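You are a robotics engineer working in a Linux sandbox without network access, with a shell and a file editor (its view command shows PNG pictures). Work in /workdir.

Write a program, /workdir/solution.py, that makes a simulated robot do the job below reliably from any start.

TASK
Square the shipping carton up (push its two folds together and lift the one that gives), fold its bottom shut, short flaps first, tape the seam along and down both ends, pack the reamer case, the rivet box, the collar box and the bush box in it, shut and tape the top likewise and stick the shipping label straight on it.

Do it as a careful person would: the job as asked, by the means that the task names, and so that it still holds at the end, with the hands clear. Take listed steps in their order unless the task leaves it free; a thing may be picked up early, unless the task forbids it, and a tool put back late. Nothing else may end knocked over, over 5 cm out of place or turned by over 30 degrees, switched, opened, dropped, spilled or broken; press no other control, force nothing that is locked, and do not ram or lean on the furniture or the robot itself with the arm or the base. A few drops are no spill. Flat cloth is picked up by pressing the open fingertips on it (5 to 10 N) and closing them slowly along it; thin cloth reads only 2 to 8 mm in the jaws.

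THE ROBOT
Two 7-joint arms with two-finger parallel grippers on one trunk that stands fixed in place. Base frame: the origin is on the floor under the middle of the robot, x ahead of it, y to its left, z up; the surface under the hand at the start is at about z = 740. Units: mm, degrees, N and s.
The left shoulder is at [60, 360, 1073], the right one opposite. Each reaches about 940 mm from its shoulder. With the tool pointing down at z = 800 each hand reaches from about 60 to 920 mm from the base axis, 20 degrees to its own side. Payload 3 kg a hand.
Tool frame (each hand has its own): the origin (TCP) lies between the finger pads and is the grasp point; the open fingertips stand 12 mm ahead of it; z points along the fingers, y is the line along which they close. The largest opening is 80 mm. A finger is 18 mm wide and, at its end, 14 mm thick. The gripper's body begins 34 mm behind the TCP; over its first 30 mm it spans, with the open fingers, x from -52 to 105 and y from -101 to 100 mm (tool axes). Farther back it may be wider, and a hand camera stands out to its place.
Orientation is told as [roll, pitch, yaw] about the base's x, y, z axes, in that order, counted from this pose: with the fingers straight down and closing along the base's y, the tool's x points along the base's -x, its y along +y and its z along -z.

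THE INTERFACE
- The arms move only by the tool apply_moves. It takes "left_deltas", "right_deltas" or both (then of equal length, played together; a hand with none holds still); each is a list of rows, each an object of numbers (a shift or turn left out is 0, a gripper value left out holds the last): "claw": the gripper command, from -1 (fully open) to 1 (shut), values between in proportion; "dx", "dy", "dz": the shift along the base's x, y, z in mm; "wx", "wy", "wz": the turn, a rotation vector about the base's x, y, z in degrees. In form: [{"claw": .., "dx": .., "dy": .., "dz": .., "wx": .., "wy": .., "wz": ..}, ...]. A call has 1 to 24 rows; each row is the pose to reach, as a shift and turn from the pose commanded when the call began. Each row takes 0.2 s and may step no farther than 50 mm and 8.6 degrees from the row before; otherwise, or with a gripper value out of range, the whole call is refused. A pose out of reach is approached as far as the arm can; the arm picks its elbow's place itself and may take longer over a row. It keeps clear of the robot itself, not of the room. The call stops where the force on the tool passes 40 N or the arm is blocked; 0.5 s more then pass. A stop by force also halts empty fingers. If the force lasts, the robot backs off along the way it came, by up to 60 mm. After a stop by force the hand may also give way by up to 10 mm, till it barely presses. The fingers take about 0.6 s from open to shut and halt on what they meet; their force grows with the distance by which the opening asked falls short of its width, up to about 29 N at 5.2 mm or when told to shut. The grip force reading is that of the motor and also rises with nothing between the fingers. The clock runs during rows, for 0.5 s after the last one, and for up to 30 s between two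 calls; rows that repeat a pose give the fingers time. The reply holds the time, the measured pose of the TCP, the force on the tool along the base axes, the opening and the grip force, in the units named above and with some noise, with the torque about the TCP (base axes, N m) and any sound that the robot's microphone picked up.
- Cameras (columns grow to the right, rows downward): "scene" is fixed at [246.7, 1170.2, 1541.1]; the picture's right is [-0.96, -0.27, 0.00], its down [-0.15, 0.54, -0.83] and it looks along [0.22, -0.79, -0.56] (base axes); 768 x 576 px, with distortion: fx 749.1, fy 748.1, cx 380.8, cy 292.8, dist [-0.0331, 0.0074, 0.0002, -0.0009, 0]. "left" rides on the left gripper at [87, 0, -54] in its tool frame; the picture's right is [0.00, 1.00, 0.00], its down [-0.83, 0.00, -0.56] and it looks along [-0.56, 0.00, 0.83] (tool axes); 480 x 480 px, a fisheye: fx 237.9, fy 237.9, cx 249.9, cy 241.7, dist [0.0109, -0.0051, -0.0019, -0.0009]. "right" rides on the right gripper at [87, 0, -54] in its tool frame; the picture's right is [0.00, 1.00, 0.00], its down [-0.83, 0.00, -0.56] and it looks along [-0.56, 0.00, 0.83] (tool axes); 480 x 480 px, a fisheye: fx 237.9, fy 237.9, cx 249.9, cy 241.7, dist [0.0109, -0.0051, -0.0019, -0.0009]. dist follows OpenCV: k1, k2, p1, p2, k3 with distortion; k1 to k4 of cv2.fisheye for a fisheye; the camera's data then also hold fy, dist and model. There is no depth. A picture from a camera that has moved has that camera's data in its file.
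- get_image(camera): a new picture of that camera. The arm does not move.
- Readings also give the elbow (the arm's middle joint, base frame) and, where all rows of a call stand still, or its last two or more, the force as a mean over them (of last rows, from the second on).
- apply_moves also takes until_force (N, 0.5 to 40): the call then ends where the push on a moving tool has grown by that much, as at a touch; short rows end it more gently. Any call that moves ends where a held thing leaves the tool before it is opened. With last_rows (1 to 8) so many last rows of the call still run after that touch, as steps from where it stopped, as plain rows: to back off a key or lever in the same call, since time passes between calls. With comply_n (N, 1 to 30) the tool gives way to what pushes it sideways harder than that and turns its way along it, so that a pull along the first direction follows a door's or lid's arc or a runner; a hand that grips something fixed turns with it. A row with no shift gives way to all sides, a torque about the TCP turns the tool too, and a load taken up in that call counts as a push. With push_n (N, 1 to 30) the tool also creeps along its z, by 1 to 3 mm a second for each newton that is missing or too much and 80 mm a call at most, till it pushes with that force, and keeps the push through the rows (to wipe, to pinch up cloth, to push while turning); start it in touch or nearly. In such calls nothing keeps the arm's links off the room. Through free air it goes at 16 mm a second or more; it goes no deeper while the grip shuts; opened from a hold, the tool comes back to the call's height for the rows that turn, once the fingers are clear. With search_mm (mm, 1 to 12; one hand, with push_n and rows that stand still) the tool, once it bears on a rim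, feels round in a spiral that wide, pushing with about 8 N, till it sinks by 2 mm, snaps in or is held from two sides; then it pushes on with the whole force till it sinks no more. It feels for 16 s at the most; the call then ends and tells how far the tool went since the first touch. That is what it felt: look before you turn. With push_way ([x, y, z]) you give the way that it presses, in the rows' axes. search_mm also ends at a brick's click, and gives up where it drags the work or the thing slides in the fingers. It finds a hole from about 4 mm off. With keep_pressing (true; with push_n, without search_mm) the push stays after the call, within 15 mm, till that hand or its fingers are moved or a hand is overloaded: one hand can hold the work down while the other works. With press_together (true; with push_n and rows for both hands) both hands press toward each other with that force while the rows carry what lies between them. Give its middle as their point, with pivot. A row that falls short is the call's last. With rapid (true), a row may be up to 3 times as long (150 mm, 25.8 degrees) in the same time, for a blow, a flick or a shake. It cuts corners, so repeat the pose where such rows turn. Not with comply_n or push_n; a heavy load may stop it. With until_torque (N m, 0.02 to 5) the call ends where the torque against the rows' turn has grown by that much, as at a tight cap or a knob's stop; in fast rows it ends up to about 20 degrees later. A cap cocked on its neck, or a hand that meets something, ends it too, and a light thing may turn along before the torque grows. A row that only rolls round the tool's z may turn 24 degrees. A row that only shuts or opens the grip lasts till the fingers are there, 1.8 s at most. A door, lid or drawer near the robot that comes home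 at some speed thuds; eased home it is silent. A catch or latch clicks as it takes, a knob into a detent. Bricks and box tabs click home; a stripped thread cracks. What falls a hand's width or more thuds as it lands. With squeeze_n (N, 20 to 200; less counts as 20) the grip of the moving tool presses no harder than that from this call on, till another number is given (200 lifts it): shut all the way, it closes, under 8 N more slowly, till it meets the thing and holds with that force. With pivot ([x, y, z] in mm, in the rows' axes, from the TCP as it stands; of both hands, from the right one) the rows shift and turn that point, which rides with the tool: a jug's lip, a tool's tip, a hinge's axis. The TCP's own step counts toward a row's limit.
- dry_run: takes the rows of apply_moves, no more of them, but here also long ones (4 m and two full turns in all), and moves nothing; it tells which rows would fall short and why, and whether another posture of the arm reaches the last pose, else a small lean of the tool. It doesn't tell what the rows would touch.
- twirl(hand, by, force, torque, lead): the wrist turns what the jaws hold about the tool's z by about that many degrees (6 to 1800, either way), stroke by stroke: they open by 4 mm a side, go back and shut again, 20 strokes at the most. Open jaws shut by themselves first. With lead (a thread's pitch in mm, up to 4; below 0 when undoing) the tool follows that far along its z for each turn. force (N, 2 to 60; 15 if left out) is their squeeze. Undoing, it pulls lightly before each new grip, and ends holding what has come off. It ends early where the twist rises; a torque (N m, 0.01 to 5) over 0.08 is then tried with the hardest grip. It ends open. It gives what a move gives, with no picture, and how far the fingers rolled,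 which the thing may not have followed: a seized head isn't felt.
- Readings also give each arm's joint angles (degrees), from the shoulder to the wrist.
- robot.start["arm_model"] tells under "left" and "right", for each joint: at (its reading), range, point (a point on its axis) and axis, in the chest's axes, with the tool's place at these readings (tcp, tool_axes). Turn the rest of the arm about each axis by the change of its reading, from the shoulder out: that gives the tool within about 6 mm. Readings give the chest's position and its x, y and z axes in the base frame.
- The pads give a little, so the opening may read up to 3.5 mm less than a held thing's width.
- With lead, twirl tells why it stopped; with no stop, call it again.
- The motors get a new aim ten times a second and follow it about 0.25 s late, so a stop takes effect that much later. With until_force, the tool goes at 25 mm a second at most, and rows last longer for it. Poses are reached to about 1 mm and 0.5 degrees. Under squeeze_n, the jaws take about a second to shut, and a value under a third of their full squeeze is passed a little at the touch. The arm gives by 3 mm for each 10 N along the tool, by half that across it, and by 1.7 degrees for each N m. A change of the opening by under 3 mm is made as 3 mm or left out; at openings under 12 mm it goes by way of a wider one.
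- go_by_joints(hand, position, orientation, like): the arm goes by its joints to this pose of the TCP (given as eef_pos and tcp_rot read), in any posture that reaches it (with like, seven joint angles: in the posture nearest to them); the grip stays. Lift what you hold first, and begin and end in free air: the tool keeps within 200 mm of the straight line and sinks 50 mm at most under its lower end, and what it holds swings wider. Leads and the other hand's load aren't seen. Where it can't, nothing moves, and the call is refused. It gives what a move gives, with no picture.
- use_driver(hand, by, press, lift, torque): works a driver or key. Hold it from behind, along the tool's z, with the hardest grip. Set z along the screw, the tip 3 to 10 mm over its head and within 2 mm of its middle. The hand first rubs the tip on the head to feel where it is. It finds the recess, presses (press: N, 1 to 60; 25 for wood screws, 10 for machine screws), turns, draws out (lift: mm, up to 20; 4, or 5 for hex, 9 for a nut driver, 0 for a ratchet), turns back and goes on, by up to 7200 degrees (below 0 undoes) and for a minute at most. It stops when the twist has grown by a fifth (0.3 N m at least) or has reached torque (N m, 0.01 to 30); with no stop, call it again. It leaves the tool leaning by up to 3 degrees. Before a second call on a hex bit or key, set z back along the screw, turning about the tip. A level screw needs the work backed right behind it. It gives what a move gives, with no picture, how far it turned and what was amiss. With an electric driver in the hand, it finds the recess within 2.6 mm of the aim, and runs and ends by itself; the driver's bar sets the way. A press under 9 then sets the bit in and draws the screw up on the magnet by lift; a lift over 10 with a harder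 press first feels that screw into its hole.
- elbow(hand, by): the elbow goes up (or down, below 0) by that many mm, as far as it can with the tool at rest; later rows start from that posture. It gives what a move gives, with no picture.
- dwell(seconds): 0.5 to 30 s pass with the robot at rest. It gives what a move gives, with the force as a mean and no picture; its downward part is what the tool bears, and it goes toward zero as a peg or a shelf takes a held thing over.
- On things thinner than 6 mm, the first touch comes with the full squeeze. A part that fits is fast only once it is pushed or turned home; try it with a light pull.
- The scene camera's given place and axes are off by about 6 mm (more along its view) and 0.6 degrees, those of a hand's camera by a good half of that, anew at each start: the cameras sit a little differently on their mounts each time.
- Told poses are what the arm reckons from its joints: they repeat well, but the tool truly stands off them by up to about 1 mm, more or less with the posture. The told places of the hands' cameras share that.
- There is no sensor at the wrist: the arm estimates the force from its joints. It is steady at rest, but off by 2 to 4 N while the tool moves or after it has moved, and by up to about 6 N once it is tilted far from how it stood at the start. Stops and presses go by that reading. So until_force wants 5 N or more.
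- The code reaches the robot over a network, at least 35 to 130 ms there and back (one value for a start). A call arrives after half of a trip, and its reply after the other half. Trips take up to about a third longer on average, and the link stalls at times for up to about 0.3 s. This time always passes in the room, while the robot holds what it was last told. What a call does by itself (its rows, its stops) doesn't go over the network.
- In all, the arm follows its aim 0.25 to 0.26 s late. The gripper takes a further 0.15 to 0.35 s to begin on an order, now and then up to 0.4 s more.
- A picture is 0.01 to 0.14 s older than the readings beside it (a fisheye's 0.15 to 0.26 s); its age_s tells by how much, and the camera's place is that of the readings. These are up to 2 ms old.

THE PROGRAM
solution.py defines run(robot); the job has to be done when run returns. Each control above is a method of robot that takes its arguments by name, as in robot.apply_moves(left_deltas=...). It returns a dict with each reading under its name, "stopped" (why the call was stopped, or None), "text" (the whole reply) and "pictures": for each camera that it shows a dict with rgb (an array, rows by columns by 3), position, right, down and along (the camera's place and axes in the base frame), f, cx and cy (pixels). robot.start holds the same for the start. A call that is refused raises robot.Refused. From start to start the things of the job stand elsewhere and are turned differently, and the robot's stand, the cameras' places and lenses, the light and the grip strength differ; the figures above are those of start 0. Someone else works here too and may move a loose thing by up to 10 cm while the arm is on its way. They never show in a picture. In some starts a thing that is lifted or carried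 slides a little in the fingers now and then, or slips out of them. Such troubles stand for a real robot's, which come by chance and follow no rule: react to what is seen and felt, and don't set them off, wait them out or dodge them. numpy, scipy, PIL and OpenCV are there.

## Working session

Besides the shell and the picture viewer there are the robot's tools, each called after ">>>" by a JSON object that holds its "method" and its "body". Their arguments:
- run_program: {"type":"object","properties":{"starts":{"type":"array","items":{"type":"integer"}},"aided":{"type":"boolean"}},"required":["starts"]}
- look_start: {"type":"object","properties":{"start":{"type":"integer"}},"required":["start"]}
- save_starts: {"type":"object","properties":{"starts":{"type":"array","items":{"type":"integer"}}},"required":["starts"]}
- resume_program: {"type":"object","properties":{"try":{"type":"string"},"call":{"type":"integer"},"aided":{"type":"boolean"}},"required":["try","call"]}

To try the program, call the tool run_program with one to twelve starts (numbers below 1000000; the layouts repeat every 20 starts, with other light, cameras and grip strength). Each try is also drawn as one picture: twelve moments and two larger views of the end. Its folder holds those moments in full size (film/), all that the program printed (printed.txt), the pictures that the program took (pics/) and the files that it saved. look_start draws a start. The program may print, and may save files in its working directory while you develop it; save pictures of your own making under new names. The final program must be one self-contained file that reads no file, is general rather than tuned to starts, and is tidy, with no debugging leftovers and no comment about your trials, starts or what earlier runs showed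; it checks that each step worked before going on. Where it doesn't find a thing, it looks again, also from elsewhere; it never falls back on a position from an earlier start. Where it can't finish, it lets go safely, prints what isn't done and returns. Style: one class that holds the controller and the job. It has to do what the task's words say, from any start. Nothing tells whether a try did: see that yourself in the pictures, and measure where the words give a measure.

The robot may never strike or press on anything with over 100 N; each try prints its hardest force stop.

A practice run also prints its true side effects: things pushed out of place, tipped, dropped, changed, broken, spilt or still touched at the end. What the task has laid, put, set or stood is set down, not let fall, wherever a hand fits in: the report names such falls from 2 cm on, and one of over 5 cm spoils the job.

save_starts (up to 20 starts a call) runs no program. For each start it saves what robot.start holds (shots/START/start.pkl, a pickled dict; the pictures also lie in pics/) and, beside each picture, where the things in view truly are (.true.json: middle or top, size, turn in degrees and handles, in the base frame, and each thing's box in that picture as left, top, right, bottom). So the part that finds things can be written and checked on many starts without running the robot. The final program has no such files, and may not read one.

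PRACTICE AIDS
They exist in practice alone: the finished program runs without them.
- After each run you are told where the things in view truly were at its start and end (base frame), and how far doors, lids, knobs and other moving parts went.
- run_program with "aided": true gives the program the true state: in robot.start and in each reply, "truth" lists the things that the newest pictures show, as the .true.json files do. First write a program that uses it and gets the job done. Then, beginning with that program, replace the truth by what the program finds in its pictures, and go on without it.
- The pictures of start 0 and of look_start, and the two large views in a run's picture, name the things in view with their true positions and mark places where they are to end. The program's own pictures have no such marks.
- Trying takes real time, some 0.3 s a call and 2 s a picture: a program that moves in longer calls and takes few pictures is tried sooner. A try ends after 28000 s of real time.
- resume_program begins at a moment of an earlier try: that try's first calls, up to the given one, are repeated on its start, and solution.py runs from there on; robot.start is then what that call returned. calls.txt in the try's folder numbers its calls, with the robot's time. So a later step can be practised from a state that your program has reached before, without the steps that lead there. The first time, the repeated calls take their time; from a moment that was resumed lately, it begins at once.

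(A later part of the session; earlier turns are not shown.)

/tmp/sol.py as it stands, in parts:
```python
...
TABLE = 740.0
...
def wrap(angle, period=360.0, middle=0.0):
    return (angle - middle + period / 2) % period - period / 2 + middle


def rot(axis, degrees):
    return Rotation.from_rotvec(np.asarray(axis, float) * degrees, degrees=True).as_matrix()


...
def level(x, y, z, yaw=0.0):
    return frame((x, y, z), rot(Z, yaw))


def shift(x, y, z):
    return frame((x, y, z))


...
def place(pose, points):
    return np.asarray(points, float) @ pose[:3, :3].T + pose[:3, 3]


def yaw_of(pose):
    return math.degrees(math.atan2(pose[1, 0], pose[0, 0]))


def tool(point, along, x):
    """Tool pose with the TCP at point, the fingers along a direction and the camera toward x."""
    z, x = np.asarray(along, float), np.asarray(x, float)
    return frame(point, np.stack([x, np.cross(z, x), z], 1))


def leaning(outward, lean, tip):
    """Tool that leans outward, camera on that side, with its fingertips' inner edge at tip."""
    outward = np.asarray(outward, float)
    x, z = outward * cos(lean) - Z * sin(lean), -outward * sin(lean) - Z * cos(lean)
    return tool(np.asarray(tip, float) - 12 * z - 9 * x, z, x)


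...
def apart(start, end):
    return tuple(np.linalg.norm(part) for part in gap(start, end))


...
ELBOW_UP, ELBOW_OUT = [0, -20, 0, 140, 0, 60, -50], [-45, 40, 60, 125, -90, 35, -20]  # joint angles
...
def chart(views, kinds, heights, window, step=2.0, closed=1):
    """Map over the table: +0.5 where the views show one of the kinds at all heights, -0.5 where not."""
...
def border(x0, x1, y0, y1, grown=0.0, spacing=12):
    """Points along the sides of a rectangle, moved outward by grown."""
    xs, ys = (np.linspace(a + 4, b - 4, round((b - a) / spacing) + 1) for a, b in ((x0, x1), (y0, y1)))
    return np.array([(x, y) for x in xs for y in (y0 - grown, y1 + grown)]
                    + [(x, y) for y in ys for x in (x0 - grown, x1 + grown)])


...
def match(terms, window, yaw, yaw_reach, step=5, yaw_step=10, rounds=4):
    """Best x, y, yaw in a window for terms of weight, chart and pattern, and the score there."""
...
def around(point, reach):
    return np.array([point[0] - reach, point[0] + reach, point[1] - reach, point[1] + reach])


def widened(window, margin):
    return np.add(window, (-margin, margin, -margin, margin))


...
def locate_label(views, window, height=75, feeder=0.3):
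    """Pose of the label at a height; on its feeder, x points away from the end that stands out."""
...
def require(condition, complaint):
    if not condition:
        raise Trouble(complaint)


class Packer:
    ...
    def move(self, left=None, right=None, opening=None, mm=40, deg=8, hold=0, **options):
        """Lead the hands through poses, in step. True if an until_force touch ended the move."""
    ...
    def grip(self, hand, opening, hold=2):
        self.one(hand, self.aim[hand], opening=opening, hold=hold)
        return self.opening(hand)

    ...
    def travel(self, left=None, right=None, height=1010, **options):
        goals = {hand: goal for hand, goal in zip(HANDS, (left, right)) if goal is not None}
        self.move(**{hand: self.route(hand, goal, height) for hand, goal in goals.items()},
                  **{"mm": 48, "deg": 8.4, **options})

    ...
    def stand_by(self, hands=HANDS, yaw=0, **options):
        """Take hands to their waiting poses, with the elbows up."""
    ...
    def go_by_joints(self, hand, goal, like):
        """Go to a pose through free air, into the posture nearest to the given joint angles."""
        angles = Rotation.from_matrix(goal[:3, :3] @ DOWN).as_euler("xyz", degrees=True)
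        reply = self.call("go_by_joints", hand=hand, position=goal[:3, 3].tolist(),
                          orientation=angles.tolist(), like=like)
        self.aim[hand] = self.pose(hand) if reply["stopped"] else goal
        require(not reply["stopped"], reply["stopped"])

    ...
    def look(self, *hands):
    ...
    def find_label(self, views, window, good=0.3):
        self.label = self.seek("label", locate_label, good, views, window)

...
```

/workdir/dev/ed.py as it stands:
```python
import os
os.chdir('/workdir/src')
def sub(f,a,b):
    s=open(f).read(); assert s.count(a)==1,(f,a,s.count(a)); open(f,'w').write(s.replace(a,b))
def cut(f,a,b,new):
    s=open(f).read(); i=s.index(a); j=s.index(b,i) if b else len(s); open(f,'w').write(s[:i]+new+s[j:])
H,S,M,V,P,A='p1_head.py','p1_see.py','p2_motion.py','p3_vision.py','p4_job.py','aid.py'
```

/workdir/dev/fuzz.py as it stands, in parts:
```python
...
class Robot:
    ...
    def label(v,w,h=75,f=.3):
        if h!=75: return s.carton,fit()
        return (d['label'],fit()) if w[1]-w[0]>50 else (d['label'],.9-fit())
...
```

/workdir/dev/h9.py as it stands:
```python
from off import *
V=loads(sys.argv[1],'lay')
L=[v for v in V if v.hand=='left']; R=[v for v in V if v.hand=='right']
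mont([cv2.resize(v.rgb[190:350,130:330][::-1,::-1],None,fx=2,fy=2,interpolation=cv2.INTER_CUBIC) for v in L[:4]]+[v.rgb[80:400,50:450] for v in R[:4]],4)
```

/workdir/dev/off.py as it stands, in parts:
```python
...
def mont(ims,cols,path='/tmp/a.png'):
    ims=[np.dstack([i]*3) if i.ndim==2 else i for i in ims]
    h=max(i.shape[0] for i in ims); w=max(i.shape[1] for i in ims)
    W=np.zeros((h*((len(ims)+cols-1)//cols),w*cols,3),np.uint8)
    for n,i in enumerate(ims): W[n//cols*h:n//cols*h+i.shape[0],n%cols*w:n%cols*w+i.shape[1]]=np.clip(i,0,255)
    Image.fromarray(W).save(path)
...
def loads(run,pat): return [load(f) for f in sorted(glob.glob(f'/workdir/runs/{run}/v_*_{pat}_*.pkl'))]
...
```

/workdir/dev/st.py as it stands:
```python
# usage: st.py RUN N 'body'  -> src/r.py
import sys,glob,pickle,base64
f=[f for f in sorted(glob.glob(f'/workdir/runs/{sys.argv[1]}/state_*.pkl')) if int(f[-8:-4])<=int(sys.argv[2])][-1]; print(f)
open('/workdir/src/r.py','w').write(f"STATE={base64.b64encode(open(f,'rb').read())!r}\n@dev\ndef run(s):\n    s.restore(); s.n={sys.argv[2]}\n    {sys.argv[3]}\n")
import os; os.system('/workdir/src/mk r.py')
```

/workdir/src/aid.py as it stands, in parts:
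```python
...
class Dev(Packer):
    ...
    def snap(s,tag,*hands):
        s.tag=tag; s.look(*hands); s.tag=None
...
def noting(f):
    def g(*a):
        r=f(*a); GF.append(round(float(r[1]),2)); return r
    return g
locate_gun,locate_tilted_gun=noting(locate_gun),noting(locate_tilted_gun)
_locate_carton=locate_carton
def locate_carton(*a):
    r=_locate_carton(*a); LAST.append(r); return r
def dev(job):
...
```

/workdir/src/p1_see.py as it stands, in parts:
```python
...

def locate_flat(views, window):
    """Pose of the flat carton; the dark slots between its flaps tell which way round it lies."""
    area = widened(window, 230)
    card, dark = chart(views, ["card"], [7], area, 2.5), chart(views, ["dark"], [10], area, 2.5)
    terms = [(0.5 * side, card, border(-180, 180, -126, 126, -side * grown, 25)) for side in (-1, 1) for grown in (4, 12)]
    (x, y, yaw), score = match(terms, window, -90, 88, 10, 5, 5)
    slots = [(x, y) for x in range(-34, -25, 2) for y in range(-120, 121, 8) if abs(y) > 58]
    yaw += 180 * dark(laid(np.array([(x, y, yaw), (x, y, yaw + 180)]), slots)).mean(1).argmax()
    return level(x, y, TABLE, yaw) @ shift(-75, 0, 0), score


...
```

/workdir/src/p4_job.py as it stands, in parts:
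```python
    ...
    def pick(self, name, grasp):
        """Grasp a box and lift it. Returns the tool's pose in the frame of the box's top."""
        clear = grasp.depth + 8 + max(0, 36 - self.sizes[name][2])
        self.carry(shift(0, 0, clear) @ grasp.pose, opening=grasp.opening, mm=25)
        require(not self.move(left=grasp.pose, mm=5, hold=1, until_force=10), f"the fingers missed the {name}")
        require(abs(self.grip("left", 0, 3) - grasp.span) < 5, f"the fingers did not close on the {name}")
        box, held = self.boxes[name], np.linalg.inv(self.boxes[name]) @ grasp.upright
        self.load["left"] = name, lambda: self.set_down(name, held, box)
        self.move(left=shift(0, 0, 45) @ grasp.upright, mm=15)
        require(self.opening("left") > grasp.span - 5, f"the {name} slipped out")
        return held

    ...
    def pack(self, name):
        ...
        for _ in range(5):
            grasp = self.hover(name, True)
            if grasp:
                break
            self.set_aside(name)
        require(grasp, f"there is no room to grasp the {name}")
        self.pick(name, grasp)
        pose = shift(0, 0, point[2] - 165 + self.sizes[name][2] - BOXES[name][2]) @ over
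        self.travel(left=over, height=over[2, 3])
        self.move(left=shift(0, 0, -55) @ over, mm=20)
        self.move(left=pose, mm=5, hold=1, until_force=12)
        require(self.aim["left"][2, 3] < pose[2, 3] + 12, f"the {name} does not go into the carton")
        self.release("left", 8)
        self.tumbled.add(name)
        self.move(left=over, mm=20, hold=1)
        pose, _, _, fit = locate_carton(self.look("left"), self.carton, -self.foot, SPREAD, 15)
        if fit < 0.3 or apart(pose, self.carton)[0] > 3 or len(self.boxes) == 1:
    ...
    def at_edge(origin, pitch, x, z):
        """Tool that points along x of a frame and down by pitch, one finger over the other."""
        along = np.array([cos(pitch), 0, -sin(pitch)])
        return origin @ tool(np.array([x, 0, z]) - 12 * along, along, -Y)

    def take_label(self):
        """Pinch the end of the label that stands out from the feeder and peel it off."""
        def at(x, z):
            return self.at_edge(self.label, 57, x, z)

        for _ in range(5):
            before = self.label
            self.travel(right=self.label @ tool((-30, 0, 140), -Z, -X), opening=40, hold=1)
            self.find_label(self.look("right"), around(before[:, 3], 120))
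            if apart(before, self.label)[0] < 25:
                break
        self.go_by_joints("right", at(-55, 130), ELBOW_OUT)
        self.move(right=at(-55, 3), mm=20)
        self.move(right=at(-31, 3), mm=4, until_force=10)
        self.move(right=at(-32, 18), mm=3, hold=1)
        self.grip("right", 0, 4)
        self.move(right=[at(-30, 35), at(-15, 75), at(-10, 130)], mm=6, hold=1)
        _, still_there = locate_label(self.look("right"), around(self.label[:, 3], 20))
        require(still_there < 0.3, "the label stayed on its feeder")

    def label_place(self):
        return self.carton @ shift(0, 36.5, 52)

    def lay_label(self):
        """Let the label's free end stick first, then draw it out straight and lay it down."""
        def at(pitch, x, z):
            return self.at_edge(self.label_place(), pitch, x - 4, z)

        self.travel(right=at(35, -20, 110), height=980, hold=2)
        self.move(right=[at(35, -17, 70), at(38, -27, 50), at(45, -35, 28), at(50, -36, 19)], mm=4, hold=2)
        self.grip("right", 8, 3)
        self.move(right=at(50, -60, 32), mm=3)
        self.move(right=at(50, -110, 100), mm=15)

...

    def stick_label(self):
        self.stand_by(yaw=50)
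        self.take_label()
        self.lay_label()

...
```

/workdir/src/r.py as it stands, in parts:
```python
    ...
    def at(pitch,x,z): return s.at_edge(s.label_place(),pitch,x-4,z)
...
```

```bash
cd /workdir; grep -v "^STEP" runs/081_start41/log.txt | sed 's/Q\[[^]]*\]//g; s/B[bt]=.*LABEL/LABEL/; s/carton \[.*//' | cut -c1-150; cd dev; python3 h9.py 081_start41
```

```text
#356 t=772.8 run L [473 321 946] [  0 -28 -90] F[ 1  1 -1] M[0.04, -0.15, -0.23] o80  
#357 t=776.5 run R [454 195 962] [-55   0  99] F[0 2 1] M[0.02, -0.06, -0.12] o0g24  
#358 t=781.9 run R [441 193 882] [-45   0  99] F[0 1 0] M[0.04, -0.06, -0.04] o0g24  
#359 t=782.7 run R [441 193 882] [-45   0  99] F[0 1 0] M[0.04, -0.04, -0.03] o0g25  
#360 PIC scene LABEL [494.0, 181.0, 864.0] yaw -88.0 tilt 13 z [845.0, 884.0] 
#363 t=785.2 run R [450 194 908] [-52   0  99] F[-1  2 -1] M[0.04, -0.28, -0.14] o0g25  
#364 PIC scene LABEL [500.0, 181.0, 877.0] yaw -89.0 tilt 33 z [845.0, 909.0] 
#367 t=787.8 run R [457 195 927] [-55   0  99] F[-1  1  0] M[0.03, -0.16, -0.07] o0g25  
#368 PIC scene LABEL [501.0, 181.0, 887.0] yaw -89.0 tilt 46 z [845.0, 929.0] 
#371 t=790.4 run R [464 196 952] [-55   0  99] F[-1  2 -1] M[-0.01, -0.34, -0.18] o0g25  
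#372 PIC scene LABEL [508.0, 182.0, 911.0] yaw -89.0 tilt 47 z [869.0, 954.0] 
```

View /tmp/a.png

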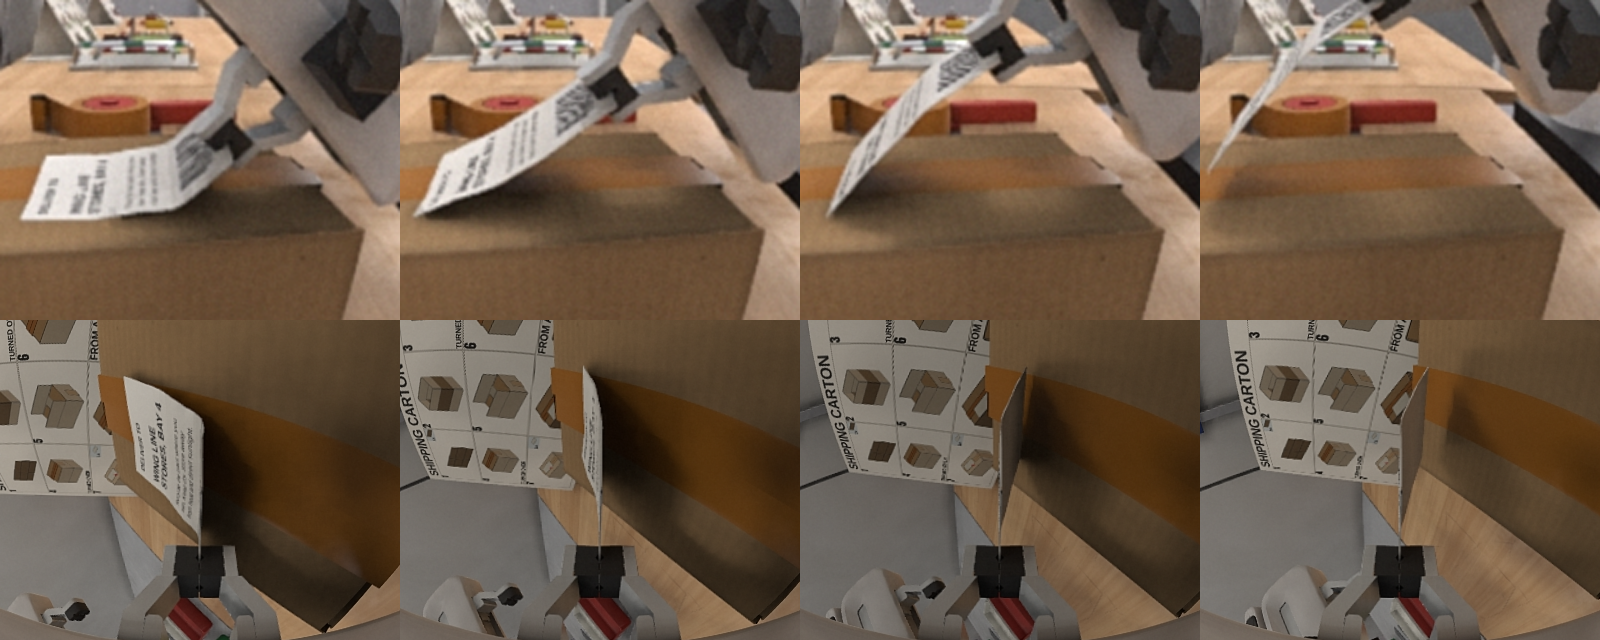

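```bash
cd /workdir/src; sed -n 1,175p p1_see.py
```

```text
# -------------------------------------------------------------------- pictures

def fisheye(lens, local):
    """Pixels of points given in a camera's frame."""
    off_axis = np.hypot(local[..., 0], local[..., 1]) + 1e-9
    angle = np.arctan2(off_axis, local[..., 2])
    bent = angle * np.polyval([*lens["dist"][::-1], 1], np.minimum(angle, 1.2) ** 2) / off_axis
    return local[..., :2] * bent[..., None] * (lens["f"], lens["fy"]) + (lens["cx"], lens["cy"])


def pixels(view, points):
    return fisheye(view.lens, (np.asarray(points, float) - view.pose[:3, 3]) @ view.pose[:3, :3])


def read(image, where):
    """Values of an image at pixels of any shape; zero outside it."""
    flat = np.asarray(where, np.float32).reshape(-1, 2)
    padded = np.resize(flat, (len(flat) // 512 + 1, 512, 2))
    values = cv2.remap(image, padded, None, cv2.INTER_LINEAR).reshape(-1, *image.shape[2:])
    return values[:len(flat)].reshape(*np.shape(where)[:-1], *image.shape[2:])


def ground(x0, x1, y0, y1, step, z=TABLE):
    """Grid of points on a level plane; rows go along x, columns along y."""
    x, y = np.meshgrid(np.arange(x0, x1, step), np.arange(y0, y1, step), indexing="ij")
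    return np.stack([x, y, np.full(x.shape, z)], -1).astype(float)


def ramp(values, low, high):
    return np.clip((values - low) / (high - low), 0, 1)


def unhidden(lens, shape, opening):
    """One where a hand's camera sees the room, zero on the hand itself and outside the lens."""
    rows, columns = np.indices(shape)
    across = columns - shape[1] / 2
    mask = (np.hypot(columns - lens["cx"], rows - lens["cy"]) < 256) & (rows < 394 - across ** 2 / 950)
    mask = mask.astype(np.float32)
    for side in (-1, 1):
        finger = [(x, side * (opening / 2 + y), z) for x in (-13, 13)
                  for y, z in ((-2, 14), (15, 14), (-2, -36), (36 - opening / 6, -36), (22, -6))]
        outline = fisheye(lens, place(np.linalg.inv(CAMERA), finger))
        cv2.fillConvexPoly(mask, cv2.convexHull(np.round(outline).astype(np.int32)), 0)
    return mask


def make_view(picture, opening):
    """A hand camera's picture with its pose and its log colours: red/green, green/blue, brightness."""
    told = frame(picture["position"], np.stack([picture[axis] for axis in ("right", "down", "along")], 1))
    lens = {key: picture[key] for key in ("f", "fy", "cx", "cy", "dist")}
    red, green, blue = np.log(picture["rgb"].astype(np.float32) + 4).transpose(2, 0, 1)
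    return SimpleNamespace(told=told, pose=told, lens=lens, seen=unhidden(lens, red.shape, opening), slopes={},
                           colours=np.dstack([red - green, green - blue, (red + green + blue) / 3]))


def wood_colour(view):
    """Colour of the table in a view from above; the card on it is a little greener."""
    colours = read(view.colours, pixels(view, ground(380, 620, -450, 450, 5))).reshape(-1, 3)
    colours = colours[(np.abs(colours[:, :2] - (0.22, 0.3)) < 0.2).all(1)]
    redness = colours[:, 0] - 0.6 * colours[:, 1]
    return np.median(colours[redness > np.percentile(redness, 40)], 0)


def classify(colours):
    """Maps from 0 to 1 of what the pixels show, given their colours relative to the table's."""
    u, v, light = colours.transpose(2, 0, 1)
    cool, red = ramp(-u - v, 0.18, 0.38), ramp(u - v, 0.3, 0.5)
    blue, green = ramp(-v, 0.38, 0.5), np.minimum(ramp(-u, 0.25, 0.4), ramp(v, -0.2, -0.1))
    orange = np.minimum(ramp(u, 0.12, 0.26), ramp(v, 0.03, 0.15))
    thing, pale = np.maximum.reduce([cool, red, orange]), cool * (1 - np.maximum(blue, green))
    greener = cv2.GaussianBlur(0.6 * v - u, (0, 0), 1)
    return {"thing": thing, "red": red, "blue": blue, "green": green, "orange": orange, "pale": pale,
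            "white": pale * ramp(light, -0.6, 0), "dark": ramp(-light, 0.5, 1),
            "card": (1 - thing) * ramp(greener, 0.006, 0.03), "wood": (1 - thing) * ramp(-greener, -0.03, -0.006)}


def lookup(values, window, step):
    return lambda points: read(values, (points[..., ::-1] - (window[2], window[0])) / step)


def chart(views, kinds, heights, window, step=2.0, closed=1):
    """Map over the table: +0.5 where the views show one of the kinds at all heights, -0.5 where not."""
    grid = ground(*window, step)
    total = weight = 1e-6
    for view in views:
        image = np.minimum(sum(view.kinds[kind] for kind in kinds), 1) - 0.5
        image = cv2.morphologyEx(image, cv2.MORPH_CLOSE, np.ones((closed, closed)))
        where = [pixels(view, grid + height * Z) for height in heights]
        share = (np.min([read(view.seen, spots) for spots in where], 0)
                 * (300 / np.linalg.norm(grid - view.pose[:3, 3], axis=2)) ** 4)
        total = total + share * np.min([read(image, spots) for spots in where], 0)
        weight = weight + share
    return lookup(cv2.GaussianBlur((total / (weight + 1e-3)).astype(np.float32), (0, 0), 1.2), window, step)


def covered(outlines, window, step=3.0):
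    """Map over the table that is one inside the outlines."""
    values = np.zeros(ground(*window, step).shape[:2], np.float32)
    for outline in outlines:
        cv2.fillConvexPoly(values, np.int32((outline[:, 1::-1] - (window[2], window[0])) / step + 0.5), 1)
    return lookup(values, window, step)


def laid(trials, points):
    """Points of a pattern, laid out at each trial of x, y and yaw."""
    pattern = np.asarray(points, float).view(complex)[:, 0]
    spots = (trials[:, :1] + 1j * trials[:, 1:2]) + np.exp(1j * np.radians(trials[:, 2:3])) * pattern
    return spots[..., None].view(float)


def border(x0, x1, y0, y1, grown=0.0, spacing=12):
    """Points along the sides of a rectangle, moved outward by grown."""
    xs, ys = (np.linspace(a + 4, b - 4, round((b - a) / spacing) + 1) for a, b in ((x0, x1), (y0, y1)))
    return np.array([(x, y) for x in xs for y in (y0 - grown, y1 + grown)]
                    + [(x, y) for y in ys for x in (x0 - grown, x1 + grown)])


def circle(x, y, radius):
    return np.array([(x + radius * cos(angle), y + radius * sin(angle)) for angle in range(0, 360, 15)])


def search(score, start, reach, step, rounds=4):
    """The best trial and its score on a grid round start, refined in rounds."""
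    best, reach, step = (np.array(values, float) for values in (start, reach, step))
    for _ in range(rounds):
        axes = [middle + size * np.arange(-count, count + 1)
                for middle, size, count in zip(best, step, np.ceil(reach / step - 1e-6))]
        trials = np.stack(np.meshgrid(*axes), -1).reshape(-1, len(best))
        scores = np.concatenate([score(part) for part in np.array_split(trials, len(trials) // 2000 + 1)])
        best, reach, step = trials[scores.argmax()], 1.2 * step * (reach > 0), step / 2.5
    return best, scores.max()


def match(terms, window, yaw, yaw_reach, step=5, yaw_step=10, rounds=4):
    """Best x, y, yaw in a window for terms of weight, chart and pattern, and the score there."""
    def score(trials):
        return sum(weight * values(laid(trials, pattern)).mean(1) for weight, values, pattern in terms)

    x0, x1, y0, y1 = window
    return search(score, ((x0 + x1) / 2, (y0 + y1) / 2, yaw), ((x1 - x0) / 2, (y1 - y0) / 2, yaw_reach),
                  (step, step, yaw_step), rounds)


def around(point, reach):
    return np.array([point[0] - reach, point[0] + reach, point[1] - reach, point[1] + reach])


def widened(window, margin):
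    return np.add(window, (-margin, margin, -margin, margin))


def features(view):
    """Rays to the marks that a view shows on the table, their looks and whether they lie on wood."""
    grid = ground(200, 950, -650, 650, 1.25, TABLE + 10)
    where = pixels(view, grid)
    grey = read(view.colours[..., 2], where)
    grey = 128 + 220 * (cv2.GaussianBlur(grey, (0, 0), 0.8) - cv2.GaussianBlur(grey, (0, 0), 12))
    usable = (read(view.seen, where) > 0.99) & (np.linalg.norm(grid - view.pose[:3, 3], axis=2) < 750)
    keys, looks = cv2.SIFT_create(2500, contrastThreshold=0.01).detectAndCompute(
        np.clip(grey, 0, 255).astype(np.uint8), cv2.erode(usable.astype(np.uint8), np.ones((9, 9))))
    spots = np.array([key.pt for key in keys])
    rays = (read(grid.astype(np.float32), spots) - view.pose[:3, 3]) @ view.pose[:3, :3]
    wood = read(cv2.blur(read(view.kinds["wood"], where), (21, 21)), spots) > 0.8
    return rays / np.linalg.norm(rays, axis=1, keepdims=True), looks, wood


def meet(first, first_rays, second, second_rays):
    """By how many pixels the rays from two camera poses miss each other, and at what height."""
    a, b = first_rays @ first[:3, :3].T, second_rays @ second[:3, :3].T
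    normal, base = np.cross(a, b), second[:3, 3] - first[:3, 3]
    size = np.linalg.norm(normal, axis=1) + 1e-9
    along_a, along_b = ((np.cross(base, ray) * normal).sum(1) / size ** 2 for ray in (b, a))
    return 240 * (normal @ base) / size / np.hypot(along_a, along_b), first[2, 3] + along_a * a[:, 2]
```

```bash
cd /workdir/dev; python3 - <<'E'
from ed import *
sub(S,'''def locate_flat(''','''def locate_label_end(view, expected):
    """Pose of a label that is still held by one end, from the part that lies on the carton."""
    window = around(expected[:, 3], 36)
    white = chart([view], ["white"], [expected[2, 3] - TABLE], widened(window, 80), 1)
    inner, outer = (border(-10, 57, -38, 38, grown, 6) for grown in (-2.5, 2.5))
    terms = [(0.8, white, inner[inner[:, 0] > -7]), (-0.8, white, outer[outer[:, 0] > -7])]
    (x, y, yaw), score = match(terms, window, yaw_of(expected), 36, 3, 4)
    return level(x, y, expected[2, 3], yaw), score


def locate_flat(''')
E
cat > h10.py <<'E'
from off import *
for r in sys.argv[1:]:
    for v in loads(r,'lay'):
        if v.hand!='right': continue
        e=v.d['carton']@shift(0,36.5,52); t0=time.time(); p,f=locate_label_end(v,e); t=v.T.get('shipping label')
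        print(r,v.d['n'],p[:2,3],round(yaw_of(p),1),round(f,2),'true',t and (t['centre'],t['yaw']+90,t['tilt']),'aim',e[:2,3],round(yaw_of(e),1),round(time.time()-t0,2))
E
python3 h10.py 079_start41 080_start41 081_start41
```

```text
079_start41 360 [457.15 202.18] 12.1 0.0 true ([496.0, 190.0, 921.0], 6.0, 47) aim [487.72 199.66] 8.8 0.03
079_start41 364 [494.2  194.45] 5.8 0.31 true ([498.0, 190.0, 874.0], 6.0, 30) aim [487.72 199.66] 8.8 0.03
079_start41 368 [491.2  191.38] 6.3 0.6 true ([493.0, 191.0, 864.0], 6.0, 13) aim [487.72 199.66] 8.8 0.03
079_start41 372 [488.92 190.66] 7.2 0.72 true ([492.0, 191.0, 860.0], 7.0, 2) aim [487.72 199.66] 8.8 0.03
079_start41 376 [488.73 191.14] 6.4 0.69 true ([490.0, 190.0, 857.0], 7.0, 0) aim [487.72 199.66] 8.8 0.03
079_start41 380 [488.64 191.14] 5.8 0.72 true ([485.0, 190.0, 845.0], 7.0, 0) aim [487.72 199.66] 8.8 0.03
079_start41 384 [488.73 190.95] 6.0 0.72 true ([485.0, 190.0, 845.0], 7.0, 0) aim [487.72 199.66] 8.8 0.03
080_start41 362 [491.44 184.66] 5.1 0.73 true ([494.0, 184.0, 860.0], 5.0, 2) aim [487.72 199.66] 8.8 0.03
080_start41 366 [490.24 185.86] 5.5 0.71 true ([492.0, 185.0, 858.0], 6.0, 0) aim [487.72 199.66] 8.8 0.03
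080_start41 370 [489.81 186.17] 5.5 0.73 true ([487.0, 184.0, 845.0], 6.0, 0) aim [487.72 199.66] 8.8 0.03
080_start41 374 [489.81 186.46] 5.5 0.72 true ([487.0, 184.0, 845.0], 6.0, 0) aim [487.72 199.66] 8.8 0.03
081_start41 362 [490.82 186.05] -3.4 0.49 true ([494.0, 181.0, 864.0], 2.0, 13) aim [487.72 199.66] 8.8 0.02
081_start41 366 [495.72 185.55] 4.2 0.27 true ([500.0, 181.0, 877.0], 1.0, 33) aim [487.72 199.66] 8.8 0.03
081_start41 370 [514.92 239.55] 8.8 0.18 true ([501.0, 181.0, 887.0], 1.0, 46) aim [487.72 199.66] 8.8 0.02
081_start41 374 [526.12 162.65] 30.2 0.0 true ([508.0, 182.0, 911.0], 1.0, 47) aim [487.72 199.66] 8.8 0.03
```

```bash
cd /workdir/dev; python3 - <<'E'
from ed import *
sub(P,"self.move(right=at(-32, 18), mm=3, hold=1)","self.move(right=at(-27, 15.5), mm=3, hold=1)")
sub(P,"self.move(right=[at(-30, 35), at(-15, 75), at(-10, 130)], mm=6, hold=1)","self.move(right=[at(-26, 33), at(-12, 72), at(-8, 130)], mm=6, hold=1)")
cut(P,"    def lay_label(self):","    def stick_label(self):",'''    def on_label(self, x, height):
        return self.label_place() @ leaning(rot(Z, 45) @ X, 35, (x, 0, height))

    def lay_label(self):
        """Lay the label's free end down until it lies straight, and pin it while the fingers let go."""
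        aim = self.label_place()
        for again in (True, True, True, False):
            way = [self.at_edge(aim, *step) for step in ((35, -21, 110), (35, -19, 70), (38, -27, 50), (48, -33, 34))]
            self.travel(right=way[0], height=0, hold=2)
            self.move(right=way[1:], mm=5, hold=2)
            self.move(right=self.at_edge(aim, 50, -34, 12), mm=1.5, until_force=5)
            seen, fit = locate_label_end(*self.look("right"), self.label_place())
            far, angle = apart(seen, self.label_place())
            if not again or fit < 0.45 or far < 6 and angle < 1.6:
                break
            self.move(right=way[::-1], mm=8)
            aim = self.label_place() @ np.linalg.inv(seen) @ aim
        self.travel(left=self.on_label(38, 14) @ shift(0, 0, -90), opening=20)
        self.move(left=self.on_label(38, 14), mm=15)
        self.move(left=self.on_label(38, -8), mm=3, until_force=7)
        self.move(left=shift(0, 0, -2) @ self.aim["left"], hold=2)
        self.grip("right", 12, 3)
        self.move(right=self.at_edge(aim, 50, -60, 30), mm=3)
        self.move(right=self.at_edge(aim, 50, -110, 100), mm=15)
        self.stand_by(["right"], yaw=50)

    def press_label(self):
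        self.travel(left=self.on_label(38, 15), height=900, opening=20)
        for x in (38, 0, -36):
            self.move(left=self.on_label(x, 15))
            self.move(left=self.on_label(x, -8), mm=3, until_force=8)
            self.move(left=self.on_label(x, 15))
        self.travel(left=self.label_place() @ tool((0, 0, 140), -Z, Y), height=0, opening=80, hold=1)
        seen, fit = locate_label(self.look("left"), around(self.carton[:, 3], 80), 106, 0)
        require(fit > 0.35 and abs(wrap(yaw_of(seen) - yaw_of(self.carton), 180)) < 6,
                "the label does not lie straight on the carton")

''')
# packing route
sub(P,"self.travel(left=over, height=over[2, 3])","self.travel(left=over, height=over[2, 3] + 30)")
sub(P,"self.move(left=shift(0, 0, 45) @ grasp.upright, mm=15)","self.move(left=shift(0, 0, 45) @ grasp.pose, mm=15)")
sub(A,"locate_gun,locate_tilted_gun=noting(locate_gun),noting(locate_tilted_gun)","""locate_gun,locate_tilted_gun=noting(locate_gun),noting(locate_tilted_gun)
_lle=locate_label_end
def locate_label_end(v,e):
    r=_lle(v,e); print('    LABELEND',place(np.linalg.inv(e),r[0][:3,3]),round(wrap(yaw_of(r[0])-yaw_of(e)),1),round(r[1],2),file=open('log.txt','a')); return r""")
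E
python3 st.py 078_start41 345 "s.work(10); s.pic('scene')"
```

```text
/workdir/runs/078_start41/state_0345.pkl
```

>>> {"method": "resume_program", "body": {"try": "078_start41", "call": 345, "aided": true}}

```text
start 41: the program ran to its end; ended at 833 s after 43 calls; force stops 0; side effects: none; picture: runs/082_start41/film.png
truly, at the start (base frame, mm): shipping carton middle [405.0, 57.0, 742.0], turned -107.0 degrees; reamer case middle [430.0, 303.0, 752.0], turned 146.0 degrees; shipping carton inside top [362.0, 70.0, 818.0], turned -107.0 degrees; rivet box middle [280.0, 281.0, 758.0], turned -52.0 degrees; collar box middle [592.0, 346.0, 758.0], turned 5.0 degrees; bush box middle [379.0, 450.0, 757.0], turned -23.0 degrees; shipping label middle [756.0, -206.0, 815.0], turned -83.0 degrees; shipping carton back wall middle [361.0, -87.0, 751.0], turned to 178.0 degrees (shut 90.0, open 0.0); shipping carton back top flap middle [446.0, -113.0, 751.0], turned to 0.0 degrees (shut 90.0, open 0.0); shipping carton back bottom flap middle [276.0, -61.0, 751.0], turned to 0.0 degrees (shut 90.0, open 0.0); shipping carton front top flap middle [490.0, 31.0, 742.0], turned to 0.0 degrees (shut 90.0, open 0.0); shipping carton left wall middle [413.0, 85.0, 748.0], turned to 2.0 degrees (shut 90.0, open 0.0); shipping carton left top flap middle [495.0, 61.0, 748.0], turned to 0.0 degrees (shut 90.0, open 0.0); shipping carton right bottom flap middle [271.0, -91.0, 744.0], turned to -0.0 degrees (shut 90.0, open 0.0); shipping carton front bottom flap middle [320.0, 82.0, 742.0], turned to 0.0 degrees (shut 90.0, open 0.0); shipping carton left bottom flap middle [332.0, 110.0, 748.0], turned to 0.0 degrees (shut 90.0, open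 0.0)
truly, at the end (base frame, mm): shipping carton middle [478.0, 239.0, 792.0], turned 8.0 degrees; shipping label middle [487.0, 196.0, 845.0], turned -82.0 degrees; red tape gun middle [510.0, -233.0, 769.0], turned 8.0 degrees; shipping carton front top flap middle [483.0, 202.0, 843.0], turned to 90.2 degrees (shut 90.0, open 0.0); shipping carton back top flap middle [499.0, 126.0, 843.0], turned to 90.0 degrees (shut 90.0, open 0.0); shipping carton back wall middle [504.0, 88.0, 792.0], turned to 92.3 degrees (shut 90.0, open 0.0); shipping carton right top flap middle [559.0, 172.0, 839.0], turned to 89.8 degrees (shut 90.0, open 0.0); red tray middle [547.0, 750.0, 757.0], turned -90.0 degrees; shipping carton left top flap middle [423.0, 156.0, 839.0], turned to 89.8 degrees (shut 90.0, open 0.0); label feeder middle [781.0, -202.0, 777.0], turned -83.0 degrees; shipping carton left wall middle [385.0, 149.0, 792.0], turned to 87.7 degrees (shut 90.0, open 0.0); shipping carton right wall middle [597.0, 178.0, 792.0], turned to 87.7 degrees (shut 90.0, open 0.0); shipping carton front bottom flap middle [483.0, 202.0, 742.0], turned to 90.0 degrees (shut 90.0, open 0.0)
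truly, parts that move: shipping carton back wall turns from 90 (shut) to 0 (open) degrees: 178 at the start, 45.5 to 178 on the way, 92.3 at the end; shipping carton back top flap turns from 90 (shut) to 0 (open) degrees: 0 at the start, -89.6 to 90.3 on the way, 90 at the end; shipping carton back bottom flap turns from 90 (shut) to 0 (open) degrees: 0 at the start, -90.6 to 90.3 on the way, 90 at the end; shipping carton front top flap turns from 90 (shut) to 0 (open) degrees: 0 at the start, -88.8 to 90.3 on the way, 90.2 at the end; shipping carton left wall turns from 90 (shut) to 0 (open) degrees: 2 at the start, 2 to 134.5 on the way, 87.7 at the end; shipping carton left top flap turns from 90 (shut) to 0 (open) degrees: 0 at the start, 0 to 99.9 on the way, 89.8 at the end; shipping carton right bottom flap turns from 90 (shut) to 0 (open) degrees: -0 at the start, -0 to 104.1 on the way, 89.7 at the end; shipping carton front bottom flap turns from 90 (shut) to 0 (open) degrees: 0 at the start, -90.2 to 90.3 on the way, 90 at the end
The carton is packed, taped and labelled.
```

```bash
cd /workdir; cat runs/082_start41/log.txt | sed 's/M\[[^]]*\]//g; s/B[bt]=.*LABEL/LABEL/' | cut -c1-170
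```

```text
STEP stick_label #345
#346 t=751.4 stand_by L [ 480  501 1060] [  0   0 -50] F[ 0 -1  0]  o80 Q[  1 -18 -19 139  -7  58 -63] R [ 480 -179 1060] [ 0  0 50] F[-1  1  0]  o56 Q[  0 -16  22 137   
#347 t=754.4 take_label R [ 729 -208  954] [0 0 7] F[-1  1  1]  o40 Q[ -2  32  18  93 -11  57  12] 
    SEEN shipping label [ 756.8 -206.   815. ] 7.2 fit [0.68] err [ 0.8 -0. ] 0.2 tilt 0
#349 t=757.0 go_by_joints R [ 695 -214  955] [-33   0  97] F[-1  1  1]  o40 Q[-48  37  62 118 -82  27 -27] 
#350 t=758.9 take_label R [ 696 -213  828] [-33   0  97] F[-1  1  2]  o40 Q[ -37   50   48  112 -105   25  -10] 
#351 t=760.7 take_label R [ 720 -211  828] [-33   0  97] F[-1  1  1]  o40 Q[ -36   53   49  108 -102   26  -15] 
#352 t=762.4 take_label R [ 724 -211  841] [-33   0  97] F[0 1 0]  o40 Q[-36  52  49 108 -99  27 -17] 
#353 t=764.4 take_label R [ 724 -210  844] [-33   0  97] F[1 2 5]  o0g25 Q[ -36   52   49  108 -100   26  -16] 
#354 t=769.2 take_label R [ 742 -208  955] [-33   0  97] F[0 2 2]  o0g25 Q[-43  44  60 109 -80  32 -32] 
#356 t=773.0 lay_label R [458 195 962] [-55   0  99] F[0 2 1]  o0g25 Q[   8   41   62  112 -107   66   27] 
#357 t=777.5 lay_label R [447 193 889] [-42   0  99] F[-1  2  2]  o0g25 Q[   8   49   60  110 -103   62   24] 
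#358 t=779.6 lay_label R [447 194 880] [-41   0  99] F[-1  2  1]  o0g25 Q[   9   50   59  110 -103   62   23] stopped in row 8 (right hand): the force on the tool changed
    LABELEND [  5.7 -17.5   0. ] -9.2 0.49
#360 t=783.0 lay_label R [457 194 962] [-55   0  99] F[0 2 0]  o0g25 Q[   8   40   61  113 -107   65   28] 
#361 t=784.8 lay_label R [448 204 962] [-55   0 108] F[2 2 0]  o0g25 Q[   6   39   61  114 -112   58   25] 
#362 t=789.3 lay_label R [438 201 888] [-42   0 108] F[0 2 1]  o0g25 Q[   8   48   59  112 -106   55   19] 
#363 t=791.5 lay_label R [438 201 880] [-41   0 108] F[-1  0  2]  o0g25 Q[   8   49   58  111 -105   55   18] stopped in row 8 (right hand): the force on the tool changed
    LABELEND [ 0.4 -1.2  0. ] -0.4 0.51
#365 t=795.6 lay_label L [555 247 948] [   0  -35 -126] F[-2  1 -1]  o20 Q[  19   14  -16  120   34   72 -142] 
#366 t=797.3 lay_label L [524 206 874] [   0  -35 -126] F[0 3 0]  o20 Q[  21   18  -12  127   40   61 -146] 
#367 t=799.2 lay_label L [525 205 864] [   0  -35 -126] F[-1  2 -2]  o20 Q[  21   19  -12  126   41   60 -146] stopped in row 7 (left hand): the force on the tool changed
#368 t=800.4 lay_label L [526 205 863] [   0  -35 -126] F[-3  2  1]  o20 Q[  21   20  -12  126   41   60 -147] 
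#369 t=802.1 lay_label R [438 201 880] [-41   0 108] F[-1  2  0]  o12 Q[   8   49   58  111 -105   54   18] 
#370 t=804.5 lay_label R [413 194 884] [-40   0 108] F[-1  2  0]  o12 Q[   7   46   60  115 -103   55   20] 
#371 t=806.2 lay_label R [366 177 954] [-40   0 108] F[ 0  1 -1]  o12 Q[  0  35  71 123 -93  56  19] 
#372 t=809.4 stand_by R [ 480 -179 1060] [ 0  0 50] F[-1  1  1]  o12 Q[-75  52 112 133 -49  78  11] 
#373 t=813.4 go_by_joints R [ 480 -179 1060] [ 0  0 50] F[-1  2  1]  o12 Q[  3 -16  19 137   6  58 -31] 
STEP press_label #373
#374 t=814.8 press_label L [525 205 875] [   0  -35 -126] F[-1  2 -2]  o20 Q[  20   18  -12  126   40   61 -145] 
#375 t=815.5 press_label L [525 205 875] [   0  -35 -126] F[-1  3 -2]  o20 Q[  20   18  -12  126   40   61 -145] 
#376 t=817.5 press_label L [525 205 860] [   0  -35 -126] F[1 4 0]  o20 Q[  20   20  -11  126   41   60 -146] stopped in row 7 (left hand): the force on the tool changed 
#377 t=818.2 press_label L [525 206 874] [   0  -35 -126] F[ 2  2 -5]  o20 Q[  20   18  -11  126   40   61 -145] 
#378 t=819.1 press_label L [488 200 875] [   0  -35 -126] F[ 0  0 -2]  o20 Q[  21   13  -10  134   41   58 -145] 
#379 t=821.2 press_label L [487 200 861] [   0  -35 -126] F[ 3  2 -2]  o20 Q[  21   15  -10  134   42   57 -147] stopped in row 8 (left hand): the force on the tool chang
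#380 t=822.0 press_label L [488 200 874] [   0  -35 -126] F[-1  1 -4]  o20 Q[  21   13  -10  134   41   58 -145] 
#381 t=822.7 press_label L [452 194 875] [   0  -35 -126] F[ 0  1 -4]  o20 Q[  22    8   -9  141   42   55 -145] 
#382 t=824.6 press_label L [452 194 860] [   0  -35 -126] F[ 0  2 -1]  o20 Q[  21   11   -8  140   43   54 -147] stopped in row 7 (left hand): the force on the tool chang
#383 t=825.5 press_label L [452 193 875] [   0  -34 -126] F[ 0  2 -3]  o20 Q[  22    9   -8  141   42   54 -145] 
#384 t=828.9 press_label L [488 200 985] [  0   0 -81] F[ 2  0 -1]  o80 Q[ 21  -8  -1 142   0  46 -60] 
STEP stand_by #385
#386 t=831.9 stand_by L [ 480  501 1060] [0 0 0] F[ 1  1 -1]  o80 Q[ -5 -18 -13 139  -4  59 -15] R [ 480 -179 1060] [0 0 0] F[-1  1  1]  o12 Q[ -2 -16  24 136   8  59  17
#387 t=832.9 go_by_joints R [ 480 -179 1060] [0 0 0] F[-1  1  1]  o12 Q[  3 -16  20 136   6  59  19] 
#388 PIC scene LABEL [487.0, 196.0, 845.0] yaw -82.0 tilt 0 z [845.0, 845.0] carton [478.0, 239.0, 792.0] yaw 8.0 tilt 90 fbf=90.0 ftf=90.2 ltf=89.8 lw=87.7 rtf=89.8 rw=8
```

```bash
cd /workdir/dev; cat > /tmp/body.py <<'E'
def at(x,z): return s.at_edge(s.label,57,x,z)
    def see(): s.snap('lay','right')
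    s.stand_by(yaw=50)
    s.travel(right=s.label @ tool((-30, 0, 140), -Z, -X), opening=40, hold=1)
    s.find_label(s.look("right"), around(s.label[:, 3], 120))
    s.go_by_joints("right", at(-55, 130), ELBOW_OUT)
    s.move(right=at(-55, 3), mm=20, hold=1); see()
    s.move(right=at(-31, 3), mm=4, hold=1); see()
    s.move(right=at(-27, 15.5), mm=3, hold=1); see()
    s.grip("right", 20, 2); see()
    s.grip("right", 12, 2); see()
    s.grip("right", 0, 4); see()
    s.move(right=[at(-26, 33)], mm=6, hold=1); see()
    s.move(right=[at(-12, 72)], mm=6, hold=1); see()
    s.move(right=[at(-8, 130)], mm=6, hold=1); see()
E
python3 st.py 078_start41 345 "$(cat /tmp/body.py)"; cat > h11.py <<'E'
from off import *
V=loads(sys.argv[1],'lay')
for v in V: t=v.T.get('shipping label'); print(v.d['n'],t and (t['centre'],t['yaw'],t['tilt'],t['foot_top_z']))
mont([cv2.resize(v.rgb[200:400,150:350],None,fx=2,fy=2,interpolation=cv2.INTER_CUBIC) for v in V],3)
E
```

```text
/workdir/runs/078_start41/state_0345.pkl
```

>>> {"method": "resume_program", "body": {"try": "078_start41", "call": 345, "aided": true}}

```text
start 41: the program ran to its end; ended at 775 s after 22 calls; force stops 0; side effects: stores label is still touched; picture: runs/083_start41/film.png
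truly, at the start (base frame, mm): shipping carton middle [405.0, 57.0, 742.0], turned -107.0 degrees; reamer case middle [430.0, 303.0, 752.0], turned 146.0 degrees; shipping carton inside top [362.0, 70.0, 818.0], turned -107.0 degrees; rivet box middle [280.0, 281.0, 758.0], turned -52.0 degrees; collar box middle [592.0, 346.0, 758.0], turned 5.0 degrees; bush box middle [379.0, 450.0, 757.0], turned -23.0 degrees; shipping label middle [756.0, -206.0, 815.0], turned -83.0 degrees; shipping carton back wall middle [361.0, -87.0, 751.0], turned to 178.0 degrees (shut 90.0, open 0.0); shipping carton back top flap middle [446.0, -113.0, 751.0], turned to 0.0 degrees (shut 90.0, open 0.0); shipping carton back bottom flap middle [276.0, -61.0, 751.0], turned to 0.0 degrees (shut 90.0, open 0.0); shipping carton front top flap middle [490.0, 31.0, 742.0], turned to 0.0 degrees (shut 90.0, open 0.0); shipping carton left wall middle [413.0, 85.0, 748.0], turned to 2.0 degrees (shut 90.0, open 0.0); shipping carton left top flap middle [495.0, 61.0, 748.0], turned to 0.0 degrees (shut 90.0, open 0.0); shipping carton right bottom flap middle [271.0, -91.0, 744.0], turned to -0.0 degrees (shut 90.0, open 0.0); shipping carton front bottom flap middle [320.0, 82.0, 742.0], turned to 0.0 degrees (shut 90.0, open 0.0); shipping carton left bottom flap middle [332.0, 110.0, 748.0], turned to 0.0 degrees (shut 90.0, open 0.0)
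truly, at the end (base frame, mm): shipping carton middle [478.0, 239.0, 792.0], turned 8.0 degrees; shipping label middle [763.0, -205.0, 913.0], turned -83.0 degrees; label feeder middle [781.0, -202.0, 777.0], turned -83.0 degrees; red tape gun middle [510.0, -233.0, 769.0], turned 8.0 degrees; leaflet middle [771.0, 102.0, 873.0], turned -97.0 degrees; shipping carton front top flap middle [483.0, 202.0, 843.0], turned to 90.3 degrees (shut 90.0, open 0.0); shipping carton right top flap middle [559.0, 172.0, 839.0], turned to 90.0 degrees (shut 90.0, open 0.0); red tray middle [547.0, 750.0, 757.0], turned -90.0 degrees; shipping carton back wall middle [505.0, 88.0, 792.0], turned to 92.3 degrees (shut 90.0, open 0.0); shipping carton left top flap middle [423.0, 156.0, 839.0], turned to 90.0 degrees (shut 90.0, open 0.0); shipping carton back top flap middle [499.0, 126.0, 843.0], turned to 90.2 degrees (shut 90.0, open 0.0); shipping carton right wall middle [597.0, 178.0, 792.0], turned to 87.7 degrees (shut 90.0, open 0.0); shipping carton front bottom flap middle [483.0, 202.0, 742.0], turned to 90.0 degrees (shut 90.0, open 0.0)
truly, parts that move: shipping carton back wall turns from 90 (shut) to 0 (open) degrees: 178 at the start, 92.3 to 178 on the way, 92.3 at the end; shipping carton back top flap turns from 90 (shut) to 0 (open) degrees: 0 at the start, 0 to 90.2 on the way, 90.2 at the end; shipping carton back bottom flap turns from 90 (shut) to 0 (open) degrees: 0 at the start, 0 to 0 on the way, 0 at the end; shipping carton front top flap turns from 90 (shut) to 0 (open) degrees: 0 at the start, 0 to 90.3 on the way, 90.3 at the end; shipping carton left wall turns from 90 (shut) to 0 (open) degrees: 2 at the start, 2 to 87.7 on the way, 87.7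 at the end; shipping carton left top flap turns from 90 (shut) to 0 (open) degrees: 0 at the start, 0 to 90 on the way, 90 at the end; shipping carton right bottom flap turns from 90 (shut) to 0 (open) degrees: -0 at the start, -0 to -0 on the way, -0 at the end; shipping carton front bottom flap turns from 90 (shut) to 0 (open) degrees: 0 at the start, 0 to 90 on the way, 90 at the end
```

```bash
cd /workdir; cat runs/083_start41/log.txt | sed 's/Q\[[^]]*\]//g; s/B[bt]=.*LABEL/LABEL/' | cut -c1-130; cd dev; python3 h11.py 083_start41
```

```text
#346 t=751.4 stand_by L [ 480  501 1060] [  0   0 -50] F[ 0 -2  0] M[0.38, -0.08, -0.12] o80  R [ 480 -178 1060] [ 0  0 50] F[-2  
#347 t=754.4 run R [ 729 -208  955] [0 0 7] F[-1  0  1] M[0.12, -0.1, 0.05] o40  
    SEEN shipping label [ 758.  -205.6  815. ] 7.2 fit [0.67] err [2.  0.4] 0.2 tilt 0
#349 t=757.0 go_by_joints R [ 697 -213  955] [-33   0  97] F[-1  1  0] M[0.13, -0.27, -0.13] o40  
#350 t=759.1 run R [ 697 -213  828] [-33   0  97] F[-1  1  1] M[0.07, -0.16, -0.09] o40  
#352 t=761.1 run R [ 721 -211  828] [-33   0  97] F[-1  1  1] M[-0.02, -0.25, -0.04] o40  
#354 t=763.0 run R [ 725 -210  841] [-33   0  97] F[ 0  1 -1] M[0.01, -0.03, -0.09] o40  
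#356 t=764.6 run R [ 725 -210  840] [-33   0  97] F[ 1  1 -1] M[0.0, 0.01, -0.09] o20  
#358 t=766.2 run R [ 725 -210  840] [-33   0  97] F[ 0  1 -1] M[0.01, -0.04, -0.09] o12  
#360 t=768.2 run R [ 724 -210  840] [-33   0  97] F[-2  0  0] M[-0.07, 0.14, -0.01] o0g25  
#362 t=769.6 run R [ 726 -210  858] [-33   0  97] F[0 2 0] M[0.04, -0.05, -0.09] o0g25  
#364 t=771.9 run R [ 740 -208  897] [-33   0  97] F[-2  3 -1] M[-0.09, -0.39, -0.3] o0g25  
#366 t=774.7 run R [ 744 -208  955] [-33   0  97] F[-2  2  0] M[-0.17, -0.22, -0.14] o0g25  
351 ([756.0, -206.0, 815.0], -83.0, 0, [814.0, 816.0])
353 ([756.0, -206.0, 818.0], -83.0, 0, [815.0, 822.0])
355 ([758.0, -205.0, 825.0], -83.0, 0, [815.0, 834.0])
357 ([761.0, -205.0, 829.0], -83.0, 0, [815.0, 843.0])
359 ([762.0, -205.0, 830.0], -83.0, 0, [815.0, 846.0])
361 ([765.0, -204.0, 832.0], -83.0, 2, [815.0, 849.0])
363 ([765.0, -204.0, 841.0], -83.0, 26, [815.0, 867.0])
365 ([766.0, -204.0, 861.0], -83.0, 57, [815.0, 906.0])
367 ([763.0, -205.0, 913.0], -83.0, 65, [862.0, 964.0])
```

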